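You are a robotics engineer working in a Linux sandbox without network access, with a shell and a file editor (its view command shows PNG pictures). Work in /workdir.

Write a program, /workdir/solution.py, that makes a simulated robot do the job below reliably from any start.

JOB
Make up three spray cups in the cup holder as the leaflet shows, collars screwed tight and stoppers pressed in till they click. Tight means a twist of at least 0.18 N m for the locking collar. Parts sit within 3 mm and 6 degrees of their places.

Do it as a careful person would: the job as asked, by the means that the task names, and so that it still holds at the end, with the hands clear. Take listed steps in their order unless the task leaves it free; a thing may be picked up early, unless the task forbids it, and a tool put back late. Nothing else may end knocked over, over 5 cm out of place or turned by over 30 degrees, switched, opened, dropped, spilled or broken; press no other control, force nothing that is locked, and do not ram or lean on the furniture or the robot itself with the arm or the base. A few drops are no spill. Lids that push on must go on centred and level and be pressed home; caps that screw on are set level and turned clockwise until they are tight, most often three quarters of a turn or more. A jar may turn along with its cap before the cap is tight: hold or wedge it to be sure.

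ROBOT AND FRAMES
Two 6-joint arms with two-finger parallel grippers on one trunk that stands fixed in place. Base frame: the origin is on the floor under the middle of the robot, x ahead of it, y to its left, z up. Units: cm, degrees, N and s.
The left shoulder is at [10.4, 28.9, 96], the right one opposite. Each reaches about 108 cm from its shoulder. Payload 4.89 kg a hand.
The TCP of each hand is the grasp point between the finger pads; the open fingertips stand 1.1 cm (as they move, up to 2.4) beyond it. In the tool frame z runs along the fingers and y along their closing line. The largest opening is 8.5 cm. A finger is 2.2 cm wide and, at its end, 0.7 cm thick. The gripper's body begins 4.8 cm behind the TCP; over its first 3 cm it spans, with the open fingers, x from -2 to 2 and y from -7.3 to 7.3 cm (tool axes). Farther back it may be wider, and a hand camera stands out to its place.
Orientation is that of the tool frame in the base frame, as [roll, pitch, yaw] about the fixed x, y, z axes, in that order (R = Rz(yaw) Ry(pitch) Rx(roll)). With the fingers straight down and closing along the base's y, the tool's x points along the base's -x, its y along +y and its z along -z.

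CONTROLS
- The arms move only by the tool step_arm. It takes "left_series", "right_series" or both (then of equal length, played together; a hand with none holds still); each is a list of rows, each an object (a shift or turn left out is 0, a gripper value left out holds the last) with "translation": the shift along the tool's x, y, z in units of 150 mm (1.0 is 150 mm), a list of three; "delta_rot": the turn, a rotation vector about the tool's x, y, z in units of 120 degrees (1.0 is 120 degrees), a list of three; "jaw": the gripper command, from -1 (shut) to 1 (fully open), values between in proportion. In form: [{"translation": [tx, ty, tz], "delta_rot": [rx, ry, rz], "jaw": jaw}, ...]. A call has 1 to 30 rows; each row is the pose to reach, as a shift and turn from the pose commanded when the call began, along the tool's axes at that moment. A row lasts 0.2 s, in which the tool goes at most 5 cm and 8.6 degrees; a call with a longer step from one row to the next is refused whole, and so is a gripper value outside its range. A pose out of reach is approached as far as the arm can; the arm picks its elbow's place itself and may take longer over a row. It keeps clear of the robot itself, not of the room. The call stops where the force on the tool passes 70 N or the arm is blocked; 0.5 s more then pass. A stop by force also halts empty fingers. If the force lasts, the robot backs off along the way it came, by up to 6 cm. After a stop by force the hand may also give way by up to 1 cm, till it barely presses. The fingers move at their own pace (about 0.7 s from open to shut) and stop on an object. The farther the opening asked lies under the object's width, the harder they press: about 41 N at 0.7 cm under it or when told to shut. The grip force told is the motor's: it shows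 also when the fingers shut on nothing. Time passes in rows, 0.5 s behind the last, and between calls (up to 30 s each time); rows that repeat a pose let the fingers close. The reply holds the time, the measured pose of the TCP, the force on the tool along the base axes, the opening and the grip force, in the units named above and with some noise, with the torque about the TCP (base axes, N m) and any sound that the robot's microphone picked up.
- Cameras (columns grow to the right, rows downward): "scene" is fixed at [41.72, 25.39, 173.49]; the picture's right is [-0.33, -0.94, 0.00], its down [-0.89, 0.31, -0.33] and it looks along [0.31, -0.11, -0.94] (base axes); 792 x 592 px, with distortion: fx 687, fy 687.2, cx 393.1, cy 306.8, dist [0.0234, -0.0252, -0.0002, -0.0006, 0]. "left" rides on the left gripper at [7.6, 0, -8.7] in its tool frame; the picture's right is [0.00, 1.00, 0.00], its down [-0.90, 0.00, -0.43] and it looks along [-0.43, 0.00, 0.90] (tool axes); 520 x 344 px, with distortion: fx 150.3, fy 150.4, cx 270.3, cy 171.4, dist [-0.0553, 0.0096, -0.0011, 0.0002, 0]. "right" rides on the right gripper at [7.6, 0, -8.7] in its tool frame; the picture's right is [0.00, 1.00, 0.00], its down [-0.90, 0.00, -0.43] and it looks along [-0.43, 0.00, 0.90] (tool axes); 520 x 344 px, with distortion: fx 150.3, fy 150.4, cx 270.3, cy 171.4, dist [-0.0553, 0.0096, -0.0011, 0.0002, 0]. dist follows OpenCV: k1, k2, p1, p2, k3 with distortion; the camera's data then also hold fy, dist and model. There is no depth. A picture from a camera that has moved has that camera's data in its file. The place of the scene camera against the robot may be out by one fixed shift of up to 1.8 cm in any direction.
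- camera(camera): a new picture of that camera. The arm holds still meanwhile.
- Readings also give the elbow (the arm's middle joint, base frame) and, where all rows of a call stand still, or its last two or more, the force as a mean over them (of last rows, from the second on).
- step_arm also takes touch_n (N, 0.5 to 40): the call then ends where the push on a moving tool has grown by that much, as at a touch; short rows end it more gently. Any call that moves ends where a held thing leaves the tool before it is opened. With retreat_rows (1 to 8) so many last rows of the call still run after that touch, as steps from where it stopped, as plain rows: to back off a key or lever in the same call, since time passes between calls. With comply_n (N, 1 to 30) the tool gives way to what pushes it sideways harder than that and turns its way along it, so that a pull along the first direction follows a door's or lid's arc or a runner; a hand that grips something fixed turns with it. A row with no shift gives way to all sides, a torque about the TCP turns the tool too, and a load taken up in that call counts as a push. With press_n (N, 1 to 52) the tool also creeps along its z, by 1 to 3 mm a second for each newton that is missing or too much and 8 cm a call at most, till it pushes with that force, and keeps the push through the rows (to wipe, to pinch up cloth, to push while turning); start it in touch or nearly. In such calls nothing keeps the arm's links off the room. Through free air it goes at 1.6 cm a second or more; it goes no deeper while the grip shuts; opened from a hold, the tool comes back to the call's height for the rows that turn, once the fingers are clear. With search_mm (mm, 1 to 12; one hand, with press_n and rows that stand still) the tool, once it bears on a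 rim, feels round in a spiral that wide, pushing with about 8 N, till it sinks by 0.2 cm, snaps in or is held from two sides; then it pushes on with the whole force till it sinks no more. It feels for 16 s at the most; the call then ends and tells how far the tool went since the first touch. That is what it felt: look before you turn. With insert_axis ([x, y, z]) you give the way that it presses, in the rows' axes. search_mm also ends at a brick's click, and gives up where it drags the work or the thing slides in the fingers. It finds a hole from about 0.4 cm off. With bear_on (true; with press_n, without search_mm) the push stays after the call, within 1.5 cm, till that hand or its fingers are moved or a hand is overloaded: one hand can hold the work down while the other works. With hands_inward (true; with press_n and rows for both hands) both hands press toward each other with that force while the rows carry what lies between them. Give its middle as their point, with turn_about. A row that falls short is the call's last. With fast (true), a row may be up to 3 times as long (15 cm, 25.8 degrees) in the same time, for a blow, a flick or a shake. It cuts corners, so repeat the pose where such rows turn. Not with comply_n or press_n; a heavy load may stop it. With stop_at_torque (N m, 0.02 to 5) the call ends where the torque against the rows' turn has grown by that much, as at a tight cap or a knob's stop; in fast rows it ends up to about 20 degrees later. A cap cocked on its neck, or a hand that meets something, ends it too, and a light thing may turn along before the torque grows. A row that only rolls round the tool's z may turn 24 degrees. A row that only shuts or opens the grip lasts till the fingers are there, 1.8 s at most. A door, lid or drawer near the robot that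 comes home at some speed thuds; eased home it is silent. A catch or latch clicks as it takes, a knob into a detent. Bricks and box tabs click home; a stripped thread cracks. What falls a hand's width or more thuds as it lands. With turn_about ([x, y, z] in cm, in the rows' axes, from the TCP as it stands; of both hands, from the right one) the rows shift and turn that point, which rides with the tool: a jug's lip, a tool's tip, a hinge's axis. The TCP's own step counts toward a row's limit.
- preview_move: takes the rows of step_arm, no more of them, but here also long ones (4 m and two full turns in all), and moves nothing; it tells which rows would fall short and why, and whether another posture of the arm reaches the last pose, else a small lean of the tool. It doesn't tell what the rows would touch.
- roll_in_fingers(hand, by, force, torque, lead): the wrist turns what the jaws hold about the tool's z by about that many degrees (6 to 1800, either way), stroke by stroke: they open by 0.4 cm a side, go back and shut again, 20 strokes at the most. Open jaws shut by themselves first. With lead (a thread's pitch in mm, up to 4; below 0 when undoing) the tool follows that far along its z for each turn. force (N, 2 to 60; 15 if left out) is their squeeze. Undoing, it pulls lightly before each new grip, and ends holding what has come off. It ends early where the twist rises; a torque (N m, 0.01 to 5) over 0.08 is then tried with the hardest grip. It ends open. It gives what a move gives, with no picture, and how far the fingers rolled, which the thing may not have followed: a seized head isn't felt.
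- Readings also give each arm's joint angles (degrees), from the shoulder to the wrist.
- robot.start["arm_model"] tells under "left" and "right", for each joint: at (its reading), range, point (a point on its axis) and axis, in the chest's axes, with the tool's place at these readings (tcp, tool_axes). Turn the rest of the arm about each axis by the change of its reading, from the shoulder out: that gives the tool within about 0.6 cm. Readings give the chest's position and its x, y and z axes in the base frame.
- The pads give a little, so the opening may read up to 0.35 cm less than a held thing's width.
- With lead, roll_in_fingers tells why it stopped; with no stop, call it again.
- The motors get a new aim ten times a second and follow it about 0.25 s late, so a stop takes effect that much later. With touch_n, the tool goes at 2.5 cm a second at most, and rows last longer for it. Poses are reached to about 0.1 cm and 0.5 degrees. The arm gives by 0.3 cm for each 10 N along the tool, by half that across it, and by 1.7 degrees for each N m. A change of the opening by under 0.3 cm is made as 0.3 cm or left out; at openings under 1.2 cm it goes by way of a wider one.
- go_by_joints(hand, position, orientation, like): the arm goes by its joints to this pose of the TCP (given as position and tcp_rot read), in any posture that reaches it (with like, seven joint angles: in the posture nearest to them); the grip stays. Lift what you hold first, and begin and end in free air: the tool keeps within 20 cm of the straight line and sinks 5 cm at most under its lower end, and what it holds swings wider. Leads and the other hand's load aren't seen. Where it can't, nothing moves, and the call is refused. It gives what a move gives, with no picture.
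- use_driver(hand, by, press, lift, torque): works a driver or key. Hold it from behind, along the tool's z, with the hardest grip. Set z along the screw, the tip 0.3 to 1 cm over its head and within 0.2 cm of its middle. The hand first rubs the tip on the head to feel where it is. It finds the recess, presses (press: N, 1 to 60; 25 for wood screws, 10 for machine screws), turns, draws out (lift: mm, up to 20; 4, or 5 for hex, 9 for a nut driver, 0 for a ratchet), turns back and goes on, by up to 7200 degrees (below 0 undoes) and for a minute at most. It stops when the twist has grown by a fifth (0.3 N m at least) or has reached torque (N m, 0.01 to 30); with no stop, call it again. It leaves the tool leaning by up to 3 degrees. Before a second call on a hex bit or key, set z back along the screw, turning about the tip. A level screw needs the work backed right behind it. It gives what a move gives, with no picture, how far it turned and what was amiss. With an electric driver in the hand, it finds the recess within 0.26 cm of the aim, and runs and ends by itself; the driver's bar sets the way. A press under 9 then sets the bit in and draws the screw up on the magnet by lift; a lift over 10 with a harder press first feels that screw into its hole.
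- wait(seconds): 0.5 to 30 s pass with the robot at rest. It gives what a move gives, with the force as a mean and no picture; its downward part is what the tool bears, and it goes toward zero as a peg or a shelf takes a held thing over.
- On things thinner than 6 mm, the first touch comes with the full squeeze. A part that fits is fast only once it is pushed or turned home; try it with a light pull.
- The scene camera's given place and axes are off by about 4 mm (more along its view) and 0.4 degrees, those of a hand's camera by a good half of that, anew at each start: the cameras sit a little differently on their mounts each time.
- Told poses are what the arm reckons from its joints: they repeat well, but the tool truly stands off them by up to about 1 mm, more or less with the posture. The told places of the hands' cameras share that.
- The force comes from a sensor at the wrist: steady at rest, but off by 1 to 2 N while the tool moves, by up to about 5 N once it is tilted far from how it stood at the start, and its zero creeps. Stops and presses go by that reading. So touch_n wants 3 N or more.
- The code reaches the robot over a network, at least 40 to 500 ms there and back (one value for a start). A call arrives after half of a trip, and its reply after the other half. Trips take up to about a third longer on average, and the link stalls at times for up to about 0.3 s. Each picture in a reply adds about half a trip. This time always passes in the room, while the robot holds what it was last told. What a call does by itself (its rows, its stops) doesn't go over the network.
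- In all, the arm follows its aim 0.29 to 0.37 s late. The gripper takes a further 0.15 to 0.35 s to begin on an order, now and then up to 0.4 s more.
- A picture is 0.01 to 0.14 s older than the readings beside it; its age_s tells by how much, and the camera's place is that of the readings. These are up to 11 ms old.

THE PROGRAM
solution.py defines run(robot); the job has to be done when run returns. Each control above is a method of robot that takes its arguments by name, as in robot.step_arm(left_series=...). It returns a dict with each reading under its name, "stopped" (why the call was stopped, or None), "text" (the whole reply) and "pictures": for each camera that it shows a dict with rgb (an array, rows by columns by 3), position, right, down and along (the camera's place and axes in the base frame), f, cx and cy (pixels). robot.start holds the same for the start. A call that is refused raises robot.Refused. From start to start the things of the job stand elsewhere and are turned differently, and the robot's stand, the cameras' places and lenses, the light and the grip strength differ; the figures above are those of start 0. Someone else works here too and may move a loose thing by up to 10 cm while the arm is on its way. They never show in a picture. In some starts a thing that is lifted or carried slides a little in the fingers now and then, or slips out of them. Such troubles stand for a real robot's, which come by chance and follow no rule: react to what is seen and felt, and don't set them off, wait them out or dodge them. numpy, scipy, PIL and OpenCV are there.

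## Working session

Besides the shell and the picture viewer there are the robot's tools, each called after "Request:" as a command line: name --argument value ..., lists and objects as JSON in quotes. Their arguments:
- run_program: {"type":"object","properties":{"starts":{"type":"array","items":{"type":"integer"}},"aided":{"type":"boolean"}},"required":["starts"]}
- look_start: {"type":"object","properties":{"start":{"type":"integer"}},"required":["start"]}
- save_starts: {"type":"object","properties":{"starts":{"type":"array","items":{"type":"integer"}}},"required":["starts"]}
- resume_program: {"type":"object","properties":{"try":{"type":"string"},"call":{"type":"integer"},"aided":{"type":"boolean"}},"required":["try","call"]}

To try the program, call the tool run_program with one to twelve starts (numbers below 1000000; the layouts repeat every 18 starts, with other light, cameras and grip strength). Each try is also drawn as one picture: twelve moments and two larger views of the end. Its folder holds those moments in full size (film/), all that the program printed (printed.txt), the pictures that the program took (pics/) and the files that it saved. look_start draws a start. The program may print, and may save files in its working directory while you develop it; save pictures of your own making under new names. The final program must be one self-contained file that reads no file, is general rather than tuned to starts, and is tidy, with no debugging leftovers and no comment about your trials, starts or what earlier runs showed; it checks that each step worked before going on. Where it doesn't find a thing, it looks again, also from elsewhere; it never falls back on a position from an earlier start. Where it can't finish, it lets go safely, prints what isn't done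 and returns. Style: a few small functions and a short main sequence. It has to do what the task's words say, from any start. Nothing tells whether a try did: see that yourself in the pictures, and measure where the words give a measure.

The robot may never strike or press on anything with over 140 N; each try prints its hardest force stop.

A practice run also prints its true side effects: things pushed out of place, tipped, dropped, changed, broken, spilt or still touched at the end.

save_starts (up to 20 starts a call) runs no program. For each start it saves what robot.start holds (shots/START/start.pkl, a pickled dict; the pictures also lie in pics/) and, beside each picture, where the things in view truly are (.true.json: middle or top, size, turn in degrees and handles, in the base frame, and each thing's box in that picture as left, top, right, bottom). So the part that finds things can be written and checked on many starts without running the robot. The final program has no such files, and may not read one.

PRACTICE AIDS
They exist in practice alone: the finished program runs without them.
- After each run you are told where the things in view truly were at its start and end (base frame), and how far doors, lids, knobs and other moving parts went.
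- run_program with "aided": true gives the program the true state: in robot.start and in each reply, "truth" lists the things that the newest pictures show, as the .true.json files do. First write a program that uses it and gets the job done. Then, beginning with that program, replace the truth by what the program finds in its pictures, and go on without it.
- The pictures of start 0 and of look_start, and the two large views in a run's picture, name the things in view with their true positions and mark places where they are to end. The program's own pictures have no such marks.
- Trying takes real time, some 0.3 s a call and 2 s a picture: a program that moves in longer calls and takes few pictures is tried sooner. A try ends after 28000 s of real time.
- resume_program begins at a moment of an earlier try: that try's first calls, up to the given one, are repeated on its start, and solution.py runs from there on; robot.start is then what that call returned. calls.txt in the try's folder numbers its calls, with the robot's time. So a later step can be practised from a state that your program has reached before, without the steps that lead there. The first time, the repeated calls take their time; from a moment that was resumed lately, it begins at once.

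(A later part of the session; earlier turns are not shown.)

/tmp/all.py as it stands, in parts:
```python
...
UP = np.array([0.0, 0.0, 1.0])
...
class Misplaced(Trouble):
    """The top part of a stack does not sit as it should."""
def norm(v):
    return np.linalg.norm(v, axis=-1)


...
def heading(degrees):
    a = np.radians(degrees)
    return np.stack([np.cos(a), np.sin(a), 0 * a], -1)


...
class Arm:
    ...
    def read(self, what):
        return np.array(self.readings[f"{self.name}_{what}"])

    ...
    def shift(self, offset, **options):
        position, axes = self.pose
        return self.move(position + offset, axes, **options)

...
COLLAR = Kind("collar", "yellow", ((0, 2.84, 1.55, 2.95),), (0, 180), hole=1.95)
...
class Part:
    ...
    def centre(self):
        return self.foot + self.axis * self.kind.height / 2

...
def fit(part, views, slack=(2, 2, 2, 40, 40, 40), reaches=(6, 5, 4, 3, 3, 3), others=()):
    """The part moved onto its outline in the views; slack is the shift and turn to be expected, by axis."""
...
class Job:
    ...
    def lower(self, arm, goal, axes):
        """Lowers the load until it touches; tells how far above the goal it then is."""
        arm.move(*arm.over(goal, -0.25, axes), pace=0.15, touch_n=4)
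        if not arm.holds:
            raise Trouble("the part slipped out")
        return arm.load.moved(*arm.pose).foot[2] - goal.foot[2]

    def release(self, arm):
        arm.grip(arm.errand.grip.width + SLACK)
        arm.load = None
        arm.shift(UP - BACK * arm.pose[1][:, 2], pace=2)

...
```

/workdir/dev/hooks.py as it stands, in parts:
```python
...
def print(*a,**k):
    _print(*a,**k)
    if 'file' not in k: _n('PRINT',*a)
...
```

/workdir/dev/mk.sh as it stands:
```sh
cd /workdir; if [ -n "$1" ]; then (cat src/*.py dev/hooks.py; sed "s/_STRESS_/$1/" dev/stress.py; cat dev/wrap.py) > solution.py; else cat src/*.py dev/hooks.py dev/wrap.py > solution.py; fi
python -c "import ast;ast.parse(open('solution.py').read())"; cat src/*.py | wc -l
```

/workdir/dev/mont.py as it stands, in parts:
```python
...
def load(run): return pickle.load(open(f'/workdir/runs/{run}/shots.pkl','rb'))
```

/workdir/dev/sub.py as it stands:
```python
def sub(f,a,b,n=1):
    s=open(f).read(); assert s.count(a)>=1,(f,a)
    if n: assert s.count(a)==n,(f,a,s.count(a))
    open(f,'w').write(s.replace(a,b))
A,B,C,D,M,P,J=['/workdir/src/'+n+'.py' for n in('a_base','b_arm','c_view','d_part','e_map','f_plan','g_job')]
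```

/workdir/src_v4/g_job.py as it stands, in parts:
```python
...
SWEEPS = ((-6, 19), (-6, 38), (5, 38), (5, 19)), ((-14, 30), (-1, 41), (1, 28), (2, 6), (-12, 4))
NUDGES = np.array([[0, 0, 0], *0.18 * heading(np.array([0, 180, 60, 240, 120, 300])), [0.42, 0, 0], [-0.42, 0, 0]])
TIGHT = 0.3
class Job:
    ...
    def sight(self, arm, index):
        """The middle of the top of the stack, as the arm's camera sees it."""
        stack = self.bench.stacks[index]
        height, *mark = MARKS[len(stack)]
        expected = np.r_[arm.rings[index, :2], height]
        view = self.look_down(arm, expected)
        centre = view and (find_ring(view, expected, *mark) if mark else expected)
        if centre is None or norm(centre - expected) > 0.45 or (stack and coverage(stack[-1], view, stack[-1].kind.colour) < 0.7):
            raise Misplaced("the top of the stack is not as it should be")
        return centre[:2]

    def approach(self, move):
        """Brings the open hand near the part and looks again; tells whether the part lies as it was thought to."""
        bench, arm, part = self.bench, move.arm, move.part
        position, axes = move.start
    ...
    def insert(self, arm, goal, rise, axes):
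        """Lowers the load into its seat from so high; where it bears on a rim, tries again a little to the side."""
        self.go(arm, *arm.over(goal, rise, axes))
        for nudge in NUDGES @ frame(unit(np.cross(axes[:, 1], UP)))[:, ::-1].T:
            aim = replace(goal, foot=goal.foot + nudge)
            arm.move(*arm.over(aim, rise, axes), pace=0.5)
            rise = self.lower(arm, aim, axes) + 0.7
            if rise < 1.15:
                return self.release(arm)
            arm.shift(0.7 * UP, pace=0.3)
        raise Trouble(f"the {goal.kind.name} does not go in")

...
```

```bash
cd /workdir && sed -n '405,470p;540,600p' runs/027_start251/log.txt | cut -c1-210
```

```text
329 t820.3 r1454 R 1  [82.93, 12.23, 89.01] [180.0, 15.1, -120.0] F [-1.5, -0.9, -0.8] M [0.12, -0.24, -0.03] o 5.77 27.0
330 camera right shot 81
# t820 c330 load err [0.02 0.07 0.15] tilt 0/0
331 t827.8 r1474 R 30 {'touch_n': 4} [83.02, 12.23, 85.11] [180.0, 15.1, -120.0] F [-0.9, 0.0, 0.8] M [0.0, -0.12, -0.02] o 5.77 26.7 stopped in row 30 (right hand): the force on the tool changed by as much as 
# t828 c331 lowered short 0.95 F [-0.9  0.   0.8] BLOCKED
332 t829.4 r1481 R 3  [83.03, 12.22, 85.8] [180.0, 15.1, -120.0] F [-1.4, -0.2, -0.4] M [0.01, -0.21, -0.04] o 5.77 26.4
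333 t830.7 r1484 R 1  [83.06, 12.36, 85.78] [180.0, 15.1, -120.0] F [-0.7, 0.0, -0.1] M [-0.02, -0.12, -0.02] o 5.77 27.2
334 camera right shot 82
# t831 c334 load err [-0.05  0.    0.12] tilt 0/0
335 t833.9 r1495 R 13 {'touch_n': 4} [83.02, 12.42, 85.13] [180.0, 15.1, -120.0] F [-1.6, -0.2, 0.4] M [0.03, -0.23, -0.03] o 5.77 26.9 stopped in row 9 (right hand): the force on the tool changed by as much as
# t834 c335 lowered short 0.97 F [-1.6 -0.2  0.4] BLOCKED
336 t835.6 r1500 R 3  [83.09, 12.44, 85.8] [180.0, 15.1, -120.0] F [-1.5, 0.1, -1.1] M [0.01, -0.23, -0.04] o 5.77 26.7
337 t836.8 r1503 R 1  [82.89, 12.02, 85.9] [-179.7, 15.5, -119.9] F [-1.4, -0.1, -0.2] M [0.03, -0.2, -0.03] o 5.77 26.8
338 camera right shot 83
# t837 c338 load err [-0.01  0.07  0.14] tilt 0/0
339 t840.0 r1514 R 14 {'touch_n': 4} [82.83, 12.1, 85.16] [-179.7, 15.5, -119.9] F [-1.2, -0.3, 0.8] M [0.03, -0.19, -0.04] o 5.77 26.7 stopped in row 9 (right hand): the force on the tool changed by as much as
# t840 c339 lowered short 1.0 F [-1.2 -0.3  0.8] BLOCKED
340 t841.6 r1520 R 3  [82.85, 12.08, 85.77] [180.0, 15.1, -120.0] F [-1.1, 0.1, -0.2] M [0.0, -0.18, -0.02] o 5.77 26.6
341 t843.0 r1523 R 1  [82.89, 12.31, 85.9] [180.0, 15.1, -120.0] F [-0.9, -0.7, -0.8] M [0.11, -0.16, -0.01] o 5.77 26.6
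342 camera right shot 84
# t843 c342 load err [-0.02  0.05  0.14] tilt 0/0
343 t846.7 r1533 R 14 {'touch_n': 4} [82.84, 12.39, 84.67] [179.9, 15.1, -120.0] F [-1.1, 0.1, 0.0] M [-0.03, -0.13, -0.02] o 5.77 26.7 stopped in row 11 (right hand): the force on the tool changed by as much a
# t847 c343 lowered short 0.51 F [-1.1  0.1  0. ] BLOCKED
344 t848.3 r1537 R 3  [82.86, 12.41, 85.39] [180.0, 15.1, -120.0] F [-0.6, -0.4, -0.7] M [0.07, -0.12, 0.0] o 5.77 26.9
345 t849.5 r1540 R 1  [83.12, 12.07, 85.36] [-179.7, 15.5, -119.9] F [-1.6, 0.6, -0.6] M [-0.08, -0.25, -0.06] o 5.77 26.5
346 camera right shot 85
# t850 c346 load err [0.02 0.02 0.1 ] tilt 0/0
347 t852.0 r1547 R 10 {'touch_n': 4} [83.07, 12.07, 85.13] [-179.7, 15.5, -119.9] F [-1.7, 0.1, 1.1] M [-0.01, -0.26, -0.05] o 5.77 26.8 stopped in row 5 (right hand): the force on the tool changed by as much a
# t852 c347 lowered short 0.97 F [-1.7  0.1  1.1] BLOCKED
348 t853.7 r1554 R 3  [83.06, 12.14, 85.84] [-179.7, 15.5, -119.9] F [-0.7, -0.5, -0.5] M [0.08, -0.12, -0.01] o 5.77 26.6
349 t855.0 r1557 R 1  [82.81, 12.23, 85.83] [180.0, 15.1, -120.0] F [-0.8, 0.3, -0.4] M [-0.05, -0.14, -0.02] o 5.77 27.1
350 camera right shot 86
# t855 c350 load err [-0.    0.07  0.17] tilt 0/1
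351 t858.8 r1569 R 13 {'touch_n': 4} [82.73, 12.27, 84.59] [180.0, 15.1, -120.0] F [-1.1, -0.2, -0.3] M [0.08, -0.17, -0.01] o 5.77 27.0 stopped in row 12 (right hand): the force on the tool changed by as much 
# t859 c351 lowered short 0.43 F [-1.1 -0.2 -0.3] 
352 t860.9 r1575 R 4  [82.73, 12.27, 84.59] [180.0, 15.1, -120.0] F [-1.2, -0.2, -0.5] M [0.04, -0.19, -0.02] o 6.67 0.0
353 t862.5 r1577 R 3  [82.09, 11.12, 90.43] [180.0, 15.1, -120.0] F [-1.5, 0.0, -0.6] M [0.01, -0.23, -0.05] o 6.67 0.0
354 t865.6 r1581 R 10  [72.88, -34.01, 98.19] [-179.8, 0.2, 179.8] F [-1.1, -0.1, -0.3] M [0.0, -0.14, 0.01] o 6.67 0.1
355 t867.2 r1583 L 1  [72.95, 41.98, 97.87] [-180.0, 0.3, 179.8] F [0.2, -0.2, 0.4] M [0.01, 0.04, 0.03] o 7.04 0.1
356 t872.2 r1588 L 15  [82.74, 20.42, 90.68] [179.8, 0.0, -90.0] F [0.3, -0.4, 0.3] M [0.02, 0.04, 0.02] o 7.04 0.1
357 camera left shot 87
# t872 c357 sight left 2 4 [ 0.16 -0.06] 0.47 err [ 0.06  0.06 -0.  ] tilt 0/0
358 t877.5 r1597 L 13 {'touch_n': 15} [83.01, 12.82, 86.63] [-180.0, 0.0, 168.4] F [0.3, 0.1, 0.0] M [-0.02, 0.05, 0.02] o 7.04 0.0
359 t880.1 r1600 L 8  [83.02, 12.85, 86.63] [-179.9, -0.2, -26.3] F [0.3, -0.1, 0.0] M [0.0, 0.05, 0.03] o 7.04 0.1
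360 t883.2 r1604 L 6 {'touch_n': 8} [82.96, 12.71, 83.99] [-179.9, -0.2, -26.3] F [0.2, -0.1, 0.7] M [0.0, 0.01, 0.03] o 7.04 0.0
361 t885.4 r1610 L 4  [82.96, 12.71, 83.99] [-179.9, -0.3, -26.3] F [0.2, 0.2, 0.9] M [-0.04, 0.02, 0.03] o 5.74 33.5
362 t891.3 r1642 L 24 {'press_n': 13, 'stop_at_torque': 0.3} [83.01, 12.72, 83.7] [-179.9, 0.2, 8.4] F [-1.9, 0.6, 12.5] M [0.04, 0.23, 0.08] o 5.74 33.7
363 t893.9 r1650 L 4  [83.0, 12.73, 83.71] [-179.9, 0.2, 8.3] F [0.6, -0.3, 0.8] M [0.03, 0.09, 0.04] o 7.04 0.0
364 t895.1 r1651 L 1  [82.84, 12.79, 85.92] [179.8, -0.4, 8.3] F [0.3, -0.2, -0.2] M [0.01, 0.03, 0.03] o 7.04 0.0
365 t899.2 r1657 L 15  [82.9, 12.77, 85.99] [-179.9, -0.1, -26.4] F [0.6, -0.1, 0.0] M [-0.01, 0.08, 0.02] o 7.04 0.0
366 t901.0 r1660 L 4 {'touch_n': 8} [82.95, 12.76, 84.05] [-179.9, -0.1, -26.5] F [0.0, 0.1, 0.8] M [-0.02, 0.0, 0.04] o 7.04 0.0
367 t903.5 r1668 L 4  [82.95, 12.75, 84.06] [-179.9, -0.1, -26.5] F [0.1, 0.1, 1.0] M [-0.04, 0.02, 0.04] o 5.8 33.5
368 t906.9 r1688 L 12 {'press_n': 13, 'stop_at_torque': 0.3} [82.96, 12.76, 84.0] [-179.9, 0.2, 173.9] F [-2.7, 1.2, 12.0] M [0.0, 0.16, 0.13] o 5.8 34.1
369 t909.6 r1697 L 4  [82.95, 12.75, 84.01] [-179.8, 0.2, 173.7] F [0.6, 0.3, 0.6] M [-0.05, 0.08, 0.03] o 7.01 0.0
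370 t910.9 r1699 L 1  [82.95, 12.77, 86.01] [179.7, 0.0, 173.7] F [-0.2, 0.1, 0.1] M [-0.03, -0.03, 0.02] o 7.01 0.0
371 t913.2 r1702 L 6  [82.95, 12.75, 85.99] [-179.8, -0.1, 44.9] F [0.1, 0.0, 0.0] M [-0.01, 0.0, 0.01] o 7.01 0.1
372 t914.7 r1705 R 1  [72.87, -33.99, 98.2] [-179.6, 0.2, 179.9] F [-1.1, -0.5, -0.1] M [0.07, -0.14, 0.01] o 6.2 0.1
373 t934.0 r1732 R 10 {'touch_n': 15} [71.66, 10.63, 88.58] [179.3, 57.8, -170.7] F [-1.4, -1.2, -2.8] M [0.17, -0.54, 0.13] o 6.2 0.1
374 t936.0 r1735 R 1 {'touch_n': 15} [71.6, 10.65, 86.28] [-179.8, 58.0, -169.9] F [-1.4, -0.1, -2.5] M [0.07, -0.49, 0.01] o 6.2 0.1
375 t937.4 r1737 R 2  [77.05, 11.63, 82.84] [-179.7, 57.9, -169.9] F [-1.6, 0.1, -2.4] M [0.06, -0.5, -0.02] o 6.2 0.1
376 t940.8 r1743 R 12 {'touch_n': 8} [81.67, 12.43, 79.81] [-179.9, 58.3, -169.5] F [-2.4, -0.3, -2.1] M [0.08, -0.51, 0.01] o 6.2 0.1
377 t943.3 r1751 R 4  [81.65, 12.45, 79.81] [-179.9, 58.4, -169.5] F [-2.5, -0.5, -2.5] M [0.11, -0.58, 0.02] o 4.77 33.3
378 t945.2 r1759 L 4 {'touch_n': 8} [83.0, 12.77, 84.2] [-179.9, 0.0, 45.0] F [1.0, 0.0, 4.4] M [0.11, 0.19, 0.01] o 7.04 1.3
379 t947.5 r1769 L 4  [83.07, 12.75, 84.22] [179.9, -0.1, 44.9] F [1.9, 0.7, 5.0] M [0.02, 0.03, -0.03] o 5.8 33.9
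380 t948.9 r1777 L 18 {'stop_at_torque': 0.25} [83.06, 12.75, 84.23] [179.9, -0.2, 42.9] F [1.4, 0.0, 1.8] M [0.04, 0.17, -0.22] o 5.8 33.9 stopped in row 3 (left hand): the torque grew by the amount asked; the
381 t950.5 r1785 L 3  [83.06, 12.75, 84.23] [179.9, -0.2, 41.7] F [-0.2, -0.7, 0.6] M [-0.02, 0.05, 0.29] o 5.8 33.6
# t1099 c440 load err [-0.11 -0.05 -0.05] tilt 0/0
441 t1106.3 r2034 R 30 {'touch_n': 4} [83.18, 3.47, 84.97] [179.9, -14.9, 59.9] F [-1.2, 0.0, 0.9] M [-0.03, -0.18, -0.02] o 5.67 20.1 stopped in row 30 (right hand): the force on the tool changed by as much as
# t1106 c441 lowered short 0.83 F [-1.2  0.   0.9] BLOCKED
442 t1107.9 r2038 R 3  [83.05, 3.46, 85.71] [179.9, -14.4, 60.0] F [-1.2, -1.2, -1.0] M [0.19, -0.19, -0.01] o 5.67 20.5
443 t1109.2 r2040 R 1  [83.06, 3.24, 85.61] [179.9, -14.5, 60.0] F [-1.7, -0.2, -0.9] M [0.05, -0.26, -0.03] o 5.67 20.3
444 camera right shot 103
# t1109 c444 load err [-0.11 -0.02 -0.03] tilt 0/0
445 t1112.3 r2049 R 12 {'touch_n': 4} [83.03, 3.31, 85.01] [179.9, -14.7, 60.0] F [-2.0, -0.3, 0.9] M [0.04, -0.3, -0.05] o 5.67 19.9 stopped in row 8 (right hand): the force on the tool changed by as much as w
# t1112 c445 lowered short 0.87 F [-2.  -0.3  0.9] BLOCKED
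446 t1114.0 r2056 R 3  [83.01, 3.33, 85.66] [179.9, -14.6, 60.0] F [-1.7, -0.1, -0.7] M [0.04, -0.26, -0.05] o 5.67 20.3
447 t1115.2 r2058 R 1  [83.25, 3.59, 85.75] [179.9, -14.7, 60.0] F [-1.8, 0.1, -0.3] M [-0.01, -0.26, -0.06] o 5.67 20.3
448 camera right shot 104
# t1115 c448 load err [-0.12 -0.07  0.01] tilt 0/0
449 t1118.4 r2067 R 13 {'touch_n': 4} [83.23, 3.59, 84.99] [179.9, -14.7, 59.9] F [-1.1, -0.6, 0.6] M [0.09, -0.18, -0.01] o 5.67 20.0 stopped in row 9 (right hand): the force on the tool changed by as much as 
# t1118 c449 lowered short 0.85 F [-1.1 -0.6  0.6] BLOCKED
450 t1120.0 r2072 R 3  [83.25, 3.6, 85.69] [179.9, -14.7, 60.0] F [-0.9, -0.3, -0.4] M [0.03, -0.14, -0.02] o 5.67 19.7
451 t1121.2 r2075 R 1  [83.12, 3.33, 85.67] [179.9, -14.6, 60.0] F [-1.1, -0.7, -0.6] M [0.11, -0.16, -0.02] o 5.67 20.4
452 camera right shot 105
# t1121 c452 load err [-0.15 -0.03  0.03] tilt 0/0
453 t1124.3 r2085 R 12 {'touch_n': 4} [83.17, 3.25, 84.99] [179.9, -14.7, 60.0] F [-1.1, 0.1, 0.6] M [-0.01, -0.17, -0.03] o 5.67 19.8 stopped in row 8 (right hand): the force on the tool changed by as much as 
# t1124 c453 lowered short 0.85 F [-1.1  0.1  0.6] BLOCKED
454 t1126.0 r2092 R 3  [83.15, 3.25, 85.62] [179.9, -14.6, 60.0] F [-1.9, -0.5, -0.6] M [0.06, -0.28, -0.06] o 5.67 19.7
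455 t1127.2 r2095 R 1  [83.02, 3.64, 85.72] [179.9, -14.6, 60.0] F [-1.1, -0.7, -0.6] M [0.1, -0.17, -0.02] o 5.67 19.7
456 camera right shot 106
# t1127 c456 load err [-0.05 -0.02 -0.02] tilt 0/0
457 t1130.6 r2103 R 13 {'touch_n': 4} [83.01, 3.56, 84.91] [179.9, -14.6, 60.0] F [-2.0, -0.2, 0.0] M [0.03, -0.25, -0.04] o 5.67 20.0 stopped in row 10 (right hand): the force on the tool changed by as much as
# t1131 c457 lowered short 0.77 F [-2.  -0.2  0. ] BLOCKED
458 t1132.3 r2106 R 3  [83.05, 3.59, 85.6] [179.9, -14.6, 60.0] F [-1.0, -0.7, -0.7] M [0.1, -0.16, -0.02] o 5.67 19.8
459 t1133.6 r2108 R 1  [83.27, 3.44, 85.61] [179.9, -14.7, 60.0] F [-1.2, -0.7, -0.6] M [0.1, -0.18, -0.03] o 5.67 20.3
460 camera right shot 107
# t1134 c460 load err [-0.1  -0.02  0.07] tilt 0/0
461 t1136.6 r2116 R 12 {'touch_n': 4} [83.27, 3.43, 84.99] [179.9, -14.7, 59.9] F [-1.4, -0.1, 0.5] M [0.03, -0.22, -0.03] o 5.67 20.4 stopped in row 8 (right hand): the force on the tool changed by as much as 
# t1137 c461 lowered short 0.85 F [-1.4 -0.1  0.5] BLOCKED
462 t1138.3 r2121 R 3  [83.29, 3.45, 85.68] [179.9, -14.7, 60.0] F [-1.7, -0.1, -0.3] M [0.0, -0.26, -0.06] o 5.67 20.7
463 t1139.5 r2122 R 1  [82.95, 3.44, 85.73] [179.9, -14.7, 60.4] F [-1.6, -0.2, 0.0] M [0.02, -0.22, -0.03] o 5.67 20.0
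464 camera right shot 108
# t1140 c464 load err [-0.12 -0.02  0.09] tilt 0/0
465 t1143.1 r2134 R 13 {'touch_n': 4} [82.91, 3.47, 84.6] [180.0, -14.8, 59.9] F [-2.1, -0.3, -0.2] M [0.06, -0.26, -0.02] o 5.67 19.9 stopped in row 11 (right hand): the force on the tool changed by as much as
# t1143 c465 lowered short 0.46 F [-2.1 -0.3 -0.2] BLOCKED
466 t1144.8 r2140 R 3  [82.89, 3.45, 85.34] [180.0, -14.8, 60.0] F [-1.7, -0.7, -0.8] M [0.11, -0.25, -0.03] o 5.67 20.3
467 t1146.0 r2143 R 1  [82.92, 3.12, 85.31] [180.0, -14.8, 60.0] F [-1.6, -0.2, -0.3] M [0.04, -0.24, -0.05] o 5.67 20.4
468 camera right shot 109
# t1146 c468 load err [-0.15 -0.04 -0.03] tilt 0/0
469 t1148.5 r2152 R 10 {'touch_n': 4} [82.95, 3.07, 84.97] [180.0, -14.8, 59.9] F [-1.4, -0.4, 0.9] M [0.06, -0.21, -0.03] o 5.67 20.0 stopped in row 6 (right hand): the force on the tool changed by as much as 
# t1148 c469 lowered short 0.83 F [-1.4 -0.4  0.9] BLOCKED
470 t1150.2 r2160 R 3  [82.93, 3.11, 85.65] [180.0, -14.8, 60.0] F [-1.2, 0.1, -1.4] M [0.03, -0.21, -0.04] o 5.67 20.2
471 t1151.6 r2163 R 2  [83.28, 3.81, 85.71] [179.6, -14.5, 60.0] F [-1.7, -0.2, -0.4] M [0.03, -0.27, -0.04] o 5.67 20.8
472 camera right shot 110
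# t1152 c472 load err [-0.08 -0.06  0.07] tilt 0/0
473 t1154.8 r2174 R 13 {'touch_n': 4} [83.29, 3.81, 85.0] [179.6, -14.5, 60.0] F [-2.2, -1.1, 0.5] M [0.14, -0.32, -0.03] o 5.67 20.6 stopped in row 8 (right hand): the force on the tool changed by as much as w
# t1155 c473 lowered short 0.86 F [-2.2 -1.1  0.5] BLOCKED
474 t1156.4 r2182 R 3  [83.31, 3.73, 85.67] [179.6, -14.5, 60.0] F [-2.2, -0.8, -0.6] M [0.11, -0.33, -0.04] o 5.67 20.3
# t1156 c474 PRINT collar 2: the collar does not go in
475 t1157.7 r2185 R 1  [83.31, 3.7, 88.53] [179.6, -14.5, 60.0] F [-2.0, 0.1, -0.2] M [-0.03, -0.27, -0.06] o 5.67 20.0
476 t1159.2 r2189 R 2  [75.28, 2.29, 88.49] [179.1, -14.5, 63.8] F [-1.1, -0.6, -0.3] M [0.09, -0.16, -0.01] o 5.67 20.0
477 t1161.0 r2193 R 4  [75.34, -10.8, 88.51] [179.8, -13.9, 77.6] F [-1.4, -0.5, 0.1] M [0.03, -0.18, -0.03] o 5.67 19.7
478 t1163.0 r2199 R 5  [86.28, -29.57, 88.57] [180.0, -14.2, 97.2] F [-1.5, -0.6, 0.5] M [0.03, -0.2, -0.05] o 5.67 20.1
479 t1167.7 r2211 R 2 {'touch_n': 15} [86.31, -29.55, 79.64] [-179.9, -14.6, 97.1] F [-1.5, 0.3, -0.1] M [-0.06, -0.21, -0.04] o 5.67 20.4
480 camera right shot 111
# t1168 c480 load err [ 0.01 -0.1  -0.  ] tilt 0/0
481 t1172.6 r2223 R 16 {'touch_n': 4} [86.2, -29.6, 77.63] [179.7, -14.8, 97.7] F [-1.2, -0.4, 1.0] M [0.03, -0.17, -0.03] o 5.67 20.0 stopped in row 16 (right hand): the force on the tool changed by as much as
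```

```bash
cd /workdir && cat > dev/shorts.py <<'E'
import glob,re,sys,collections,numpy as np
H=collections.defaultdict(list); N=collections.defaultdict(list)
for f in sorted(glob.glob(f'runs/{sys.argv[1]}_start*/log.txt')):
    kind=None; n=0
    for l in open(f):
        m=re.search(r'PLAN (\w+)',l)
        if m:
            if n: N[kind].append(n)
            n=0; kind=m[1] if 'STAGE' not in l else None
        if 'PRINT' in l:
            if n: N[kind].append(n)
            kind=None; n=0
        m=re.search(r'lowered short (\S+)',l)
        if m and kind: H[kind].append(float(m[1])); n+=1
    if n: N[kind].append(n)
for k,v in H.items():
    print(k,sorted(collections.Counter((np.floor(np.array(v)*20)/20).round(2).tolist()).items())); print('   tries',sorted(collections.Counter(N[k]).items()))
E
python dev/shorts.py '02*'
```

```text
cup [(-0.3, 1), (-0.2, 1), (-0.1, 1), (-0.05, 10), (0.0, 41), (0.05, 47), (0.1, 17), (0.15, 4), (0.2, 2), (0.5, 1), (0.6, 1), (2.1, 1), (2.3, 1), (3.25, 1), (3.3, 6), (3.35, 1), (3.5, 3), (3.55, 7)]
   tries [(1, 121), (2, 2), (3, 1), (9, 2)]
liner [(-0.35, 10), (-0.3, 47), (-0.25, 42), (-0.2, 14)]
   tries [(1, 113)]
lid [(-0.1, 1), (-0.05, 2), (0.0, 14), (0.05, 40), (0.1, 41), (0.15, 13), (0.75, 3), (0.8, 1)]
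   tries [(1, 109), (2, 1), (4, 1)]
collar [(-0.15, 3), (-0.1, 12), (-0.05, 18), (0.0, 13), (0.05, 7), (0.1, 3), (0.15, 3), (0.2, 7), (0.25, 6), (0.3, 6), (0.35, 10), (0.4, 11), (0.45, 9), (0.5, 14), (0.55, 8), (0.6, 4), (0.65, 18), (0.7, 16), (0.75, 37), (0.8, 28), (0.85, 40), (0.9, 32), (0.95, 10), (1.0, 1)]
   tries [(1, 55), (2, 5), (3, 14), (4, 18), (5, 1), (6, 7), (9, 10)]
stopper [(-0.15, 1), (-0.1, 2), (-0.05, 16), (0.0, 21), (0.05, 19), (0.1, 13), (0.15, 13), (0.2, 3), (0.3, 1), (0.6, 2), (0.65, 5), (0.7, 10), (0.75, 29), (0.8, 15), (0.85, 10), (0.9, 9), (0.95, 2), (1.0, 1)]
   tries [(1, 70), (2, 2), (3, 11), (5, 1), (6, 1), (9, 6)]
```

```bash
cd /workdir && cat > /tmp/s2.py <<'E'
import pickle,numpy as np
np.set_printoptions(precision=3,suppress=True,linewidth=200)
R=pickle.load(open('/tmp/sights.pkl','rb'))
for n in 3,4:
    D=[]
    for x in R:
        Y=[y[5] for y in R if y[0]==x[0] and y[1]==x[1] and y[3]<3]
        if x[3]==n and len(Y)>1:
            k=np.mean(Y,0); D.append([x[4]-k,x[5]-k,x[6]-k,(x[5]+x[6])/2-k])
            if np.linalg.norm(x[5]-x[6])>.17: print(n,x[:3],D[-1][1],D[-1][2],round(x[7],2))
    D=np.array(D); print(n,len(D))
    for i,nm in enumerate(('ring','mark','fit','avg')): print('  ',nm,D[:,i].mean(0),D[:,i].std(0),np.percentile(np.linalg.norm(D[:,i],axis=1),[50,90,100]))
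E
python /tmp/s2.py
```

```text
3 ('020_start52', 'right', np.int64(0)) [-0.028 -0.021] [-0.112  0.398] 0.16
3 ('021_start107', 'left', np.int64(2)) [0.04 0.01] [ 0.071 -0.44 ] 0.16
3 ('022_start100', 'right', np.int64(0)) [ 0.092 -0.004] [-0.079  0.031] 0.91
3 ('027_start251', 'right', np.int64(0)) [ 0.2   -0.083] [ 0.043 -0.019] 0.94
3 273
   ring [-0.06  -0.013] [0.106 0.121] [0.141 0.254 0.408]
   mark [ 0.033 -0.031] [0.063 0.053] [0.078 0.135 0.239]
   fit [ 0.002 -0.002] [0.047 0.059] [0.056 0.104 0.446]
   avg [ 0.017 -0.016] [0.052 0.051] [0.065 0.119 0.222]
4 ('022_start100', 'right', np.int64(0)) [0.262 0.046] [-0.069  0.008] 0.55
4 ('022_start120', 'right', np.int64(0)) [ 0.054 -0.02 ] [-0.112  0.058] 0.65
4 ('022_start122', 'right', np.int64(1)) [ 0.05  -0.067] [-0.091  0.085] 0.52
4 ('027_start7', 'right', np.int64(1)) [ 0.1  -0.07] [-0.083  0.089] 0.51
4 ('027_start7', 'right', np.int64(0)) [0.138 0.   ] [-0.031  0.053] 0.53
4 205
   ring [-0.039 -0.006] [0.093 0.092] [0.116 0.21  0.298]
   mark [ 0.021 -0.019] [0.058 0.044] [0.063 0.117 0.266]
   fit [-0.01   0.006] [0.059 0.061] [0.075 0.129 0.207]
   avg [ 0.005 -0.006] [0.051 0.046] [0.059 0.108 0.147]
```

```bash
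cd /workdir && cat > /tmp/p1.py <<'E'
exec(open('/workdir/dev/sub.py').read())
sub(J,'''            raise Misplaced("the top of the stack is not as it should be")
        return centre[:2]
''','''            raise Misplaced("the top of the stack is not as it should be")
        if stack:
            top = fit(stack[-1], [view], (1, 1, 0.01, 0.1, 0.1, 0.1), (3, 3, 3))
            centre += top.match ** 2 * (top.foot - centre)
        return centre[:2]
''')
sub(J,'''NUDGES = np.array([[0, 0, 0], *0.18 * heading(np.array([0, 180, 60, 240, 120, 300])), [0.42, 0, 0], [-0.42, 0, 0]])''',
'''NUDGES = np.array([0 * UP, *0.16 * heading([0, 180, 60, 240, 120, 300]), *0.3 * heading(np.arange(12) * 210),
                   *0.45 * heading([0, 180])])''')
sub(J,'''            rise = self.lower(arm, aim, axes) + 0.7
            if rise < 1.15:
                return self.release(arm)
            arm.shift(0.7 * UP, pace=0.3)
''','''            short = self.lower(arm, aim, axes)
            if short < (0.6 if goal.kind is COLLAR else 0.45):
                return self.release(arm)
            rise = short + 0.7
            arm.shift(0.7 * UP, pace=0.3)
''')
E
python /tmp/p1.py && sh dev/mk.sh && (python dev/det.py 027_start119 027_start22 027_start230 027_start234 027_start251 027_start265 027_start270 027_start7 022_start100 022_start112 022_start113 022_start114 022_start115 022_start116 022_start117 022_start118 022_start120 > /tmp/d1 2>&1 & python dev/det.py 022_start121 022_start122 021_start10{1,2,3,4,5,6,7,8,9} 021_start11{0,1} 020_start5{1,2,3,6} > /tmp/d2 2>&1; wait); cat /tmp/d1 /tmp/d2 | cut -c1-150
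```

```text
1228
027_start119 front -22.5 wall 60.0 leaf 12.5 [-25.6  16. ] boards [[25.0, 21.4], [16.5, 23.5]] t 0.2 17.5 sock 3 MB 282
027_start22 front -22.5 wall 60.0 leaf 12.2 [-15.  27.] boards [[21.4, 24.4], [23.6, 16.6]] t 0.2 19.0 sock 2 MB 344
027_start230 front -22.5 wall 60.0 leaf 12.5 [-21.8  20.4] boards [[25.0, 21.4], [24.0, 16.8]] t 0.2 14.6 sock 2 MB 344
027_start234 front -22.5 wall 60.0 leaf 12.7 [-24.4  17.6] boards [[25.0, 21.6], [24.0, 16.4]] t 0.3 14.8 sock 4 MB 344
027_start251 front -22.5 wall 60.0 leaf 13.3 [-18.8  23.4] boards [[24.8, 21.4], [23.8, 17.2]] t 0.2 14.2 sock 1 MB 392
027_start265 front -22.5 wall 60.0 leaf 12.8 [-21.6  20.4] boards [[25.0, 21.4], [23.8, 16.8]] t 0.2 13.9 sock 1 MB 397
027_start270 front -22.5 wall 59.5 leaf 12.7 [-24.8  17.2] boards [[25.0, 21.8], [23.9, 15.9]] t 0.4 23.8 sock 8 MB 397
027_start7 front -22.5 wall 60.0 leaf 12.0 [-20.  22.] boards [[24.6, 21.2], [23.8, 16.9]] t 0.3 15.6 sock 3 MB 397
022_start100 front -22.5 wall 60.0 leaf 11.6 [-19.6  22.2] boards [[25.2, 21.4], [23.6, 16.6]] t 0.2 13.9 sock 5 MB 397
022_start112 front -22.5 wall 60.0 leaf 12.2 [-15.   27.2] boards [[21.3, 24.8], [24.6, 16.6]] t 0.3 14.5 sock 2 MB 397
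022_start113 front -22.5 wall 60.0 leaf 11.8 [-25.2  16.6] boards [[25.8, 21.6], [16.6, 23.8]] t 0.4 10.0 sock 2 MB 397
022_start114 front -22.5 wall 60.0 leaf 12.3 [-16.4  25.6] boards [[21.4, 24.8], [16.7, 23.8]] t 0.2 13.1 sock 4 MB 397
022_start115 front -22.5 wall 60.0 leaf 12.0 [-19.8  22. ] boards [[21.2, 25.0], [24.0, 16.9]] t 0.3 15.6 sock 3 MB 397
022_start116 front -22.5 wall 60.0 leaf 12.0 [-20.2  21.8] boards [[21.4, 25.2], [24.4, 17.2]] t 0.2 21.0 sock 1 MB 397
022_start117 front -23.0 wall 60.0 leaf 12.7 [-17.6  24.4] boards [[21.4, 24.6], [24.0, 16.8]] t 0.2 13.6 sock 0 MB 397
022_start118 front -23.0 wall 60.0 leaf 11.4 [-19.6  22.2] boards [[25.0, 21.4], [23.7, 16.8]] t 0.3 21.5 sock 3 MB 397
022_start120 front -23.0 wall 60.0 leaf 13.2 [-21.8  20.2] boards [[25.2, 21.4], [24.0, 16.8]] t 0.3 14.6 sock 1 MB 397
022_start121 front -23.0 wall 60.0 leaf 13.1 [-21.6  20.4] boards [[25.0, 21.4], [16.8, 23.6]] t 0.2 19.3 sock 1 MB 302
    low liner [75.6 18.2 77.3] 56 0.41 | cup liner [75.6, 18.3, 77.3] 59
022_start122 front -23.0 wall 60.0 leaf 12.6 [-21.6  20.2] boards [[24.7, 21.4], [16.8, 23.8]] t 0.2 23.2 sock 3 MB 374
021_start101 front -22.5 wall 60.0 leaf 12.7 [-25.6  16.6] boards [[25.4, 21.4], [17.0, 24.0]] t 0.3 19.2 sock 4 MB 374
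021_start102 front -23.0 wall 60.0 leaf 13.1 [-21.6  20.2] boards [[25.0, 21.6], [17.0, 24.0]] t 0.2 13.7 sock 1 MB 427
021_start103 front -22.5 wall 60.0 leaf 12.8 [-21.6  20.4] boards [[25.6, 21.4], [16.6, 23.8]] t 0.2 14.8 sock 2 MB 457
021_start104 front -22.5 wall 60.0 leaf 12.5 [-21.4  20.2] boards [[24.9, 21.6], [24.0, 16.8]] t 0.2 14.2 sock 3 MB 457
021_start105 front -22.5 wall 60.0 leaf 10.4 [-17.8  24.2] boards [[25.4, 21.4], [24.0, 16.7]] t 0.2 16.5 sock 1 MB 457
021_start106 front -25.5 wall 60.0 leaf 11.2 [-17.  25.] boards [[23.8, 17.0], [25.0, 21.6]] t 0.4 17.5 sock 3 MB 457
021_start107 front -23.0 wall 60.0 leaf 13.1 [-18.6  23.4] boards [[25.0, 21.6], [16.6, 23.6]] t 0.3 13.9 sock 3 MB 457
    low cup [72.7 23.2 78.8] 0 0.38 | outer cup [72.5, 23.4, 78.8] 0
021_start108 front -22.5 wall 60.0 leaf 12.6 [-24.4  17.6] boards [[25.0, 21.6], [16.6, 24.0]] t 0.2 14.2 sock 2 MB 457
021_start109 front -22.5 wall 60.0 leaf 12.9 [-23.6  18.4] boards [[27.2, 21.6], [23.8, 16.8]] t 0.3 15.6 sock 3 MB 457
021_start110 front -23.0 wall 60.0 leaf 10.6 [-25.8  16.2] boards [[24.6, 21.4], [16.6, 24.2]] t 0.2 21.1 sock 1 MB 457
021_start111 front -23.0 wall 60.0 leaf 12.3 [-18.  24.] boards [[24.6, 21.4], [23.9, 16.8]] t 0.3 19.9 sock 2 MB 457
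020_start51 front -22.5 wall 60.0 leaf 10.3 [-17.8  24.2] boards [[21.8, 25.0], [24.0, 16.7]] t 0.3 15.5 sock 1 MB 457
020_start52 front -22.5 wall 60.0 leaf 10.8 [-17.2  25.2] boards [[24.8, 21.2], [23.8, 16.6]] t 0.3 15.3 sock 1 MB 457
020_start53 front -23.0 wall 60.0 leaf 13.0 [-18.6  23.4] boards [[25.1, 21.7], [23.6, 16.6]] t 0.3 15.6 sock 2 MB 457
020_start56 front -22.5 wall 60.0 leaf 10.4 [-25.4  16.4] boards [[24.8, 21.4], [16.5, 24.3]] t 0.2 13.5 sock 1 MB 457
```

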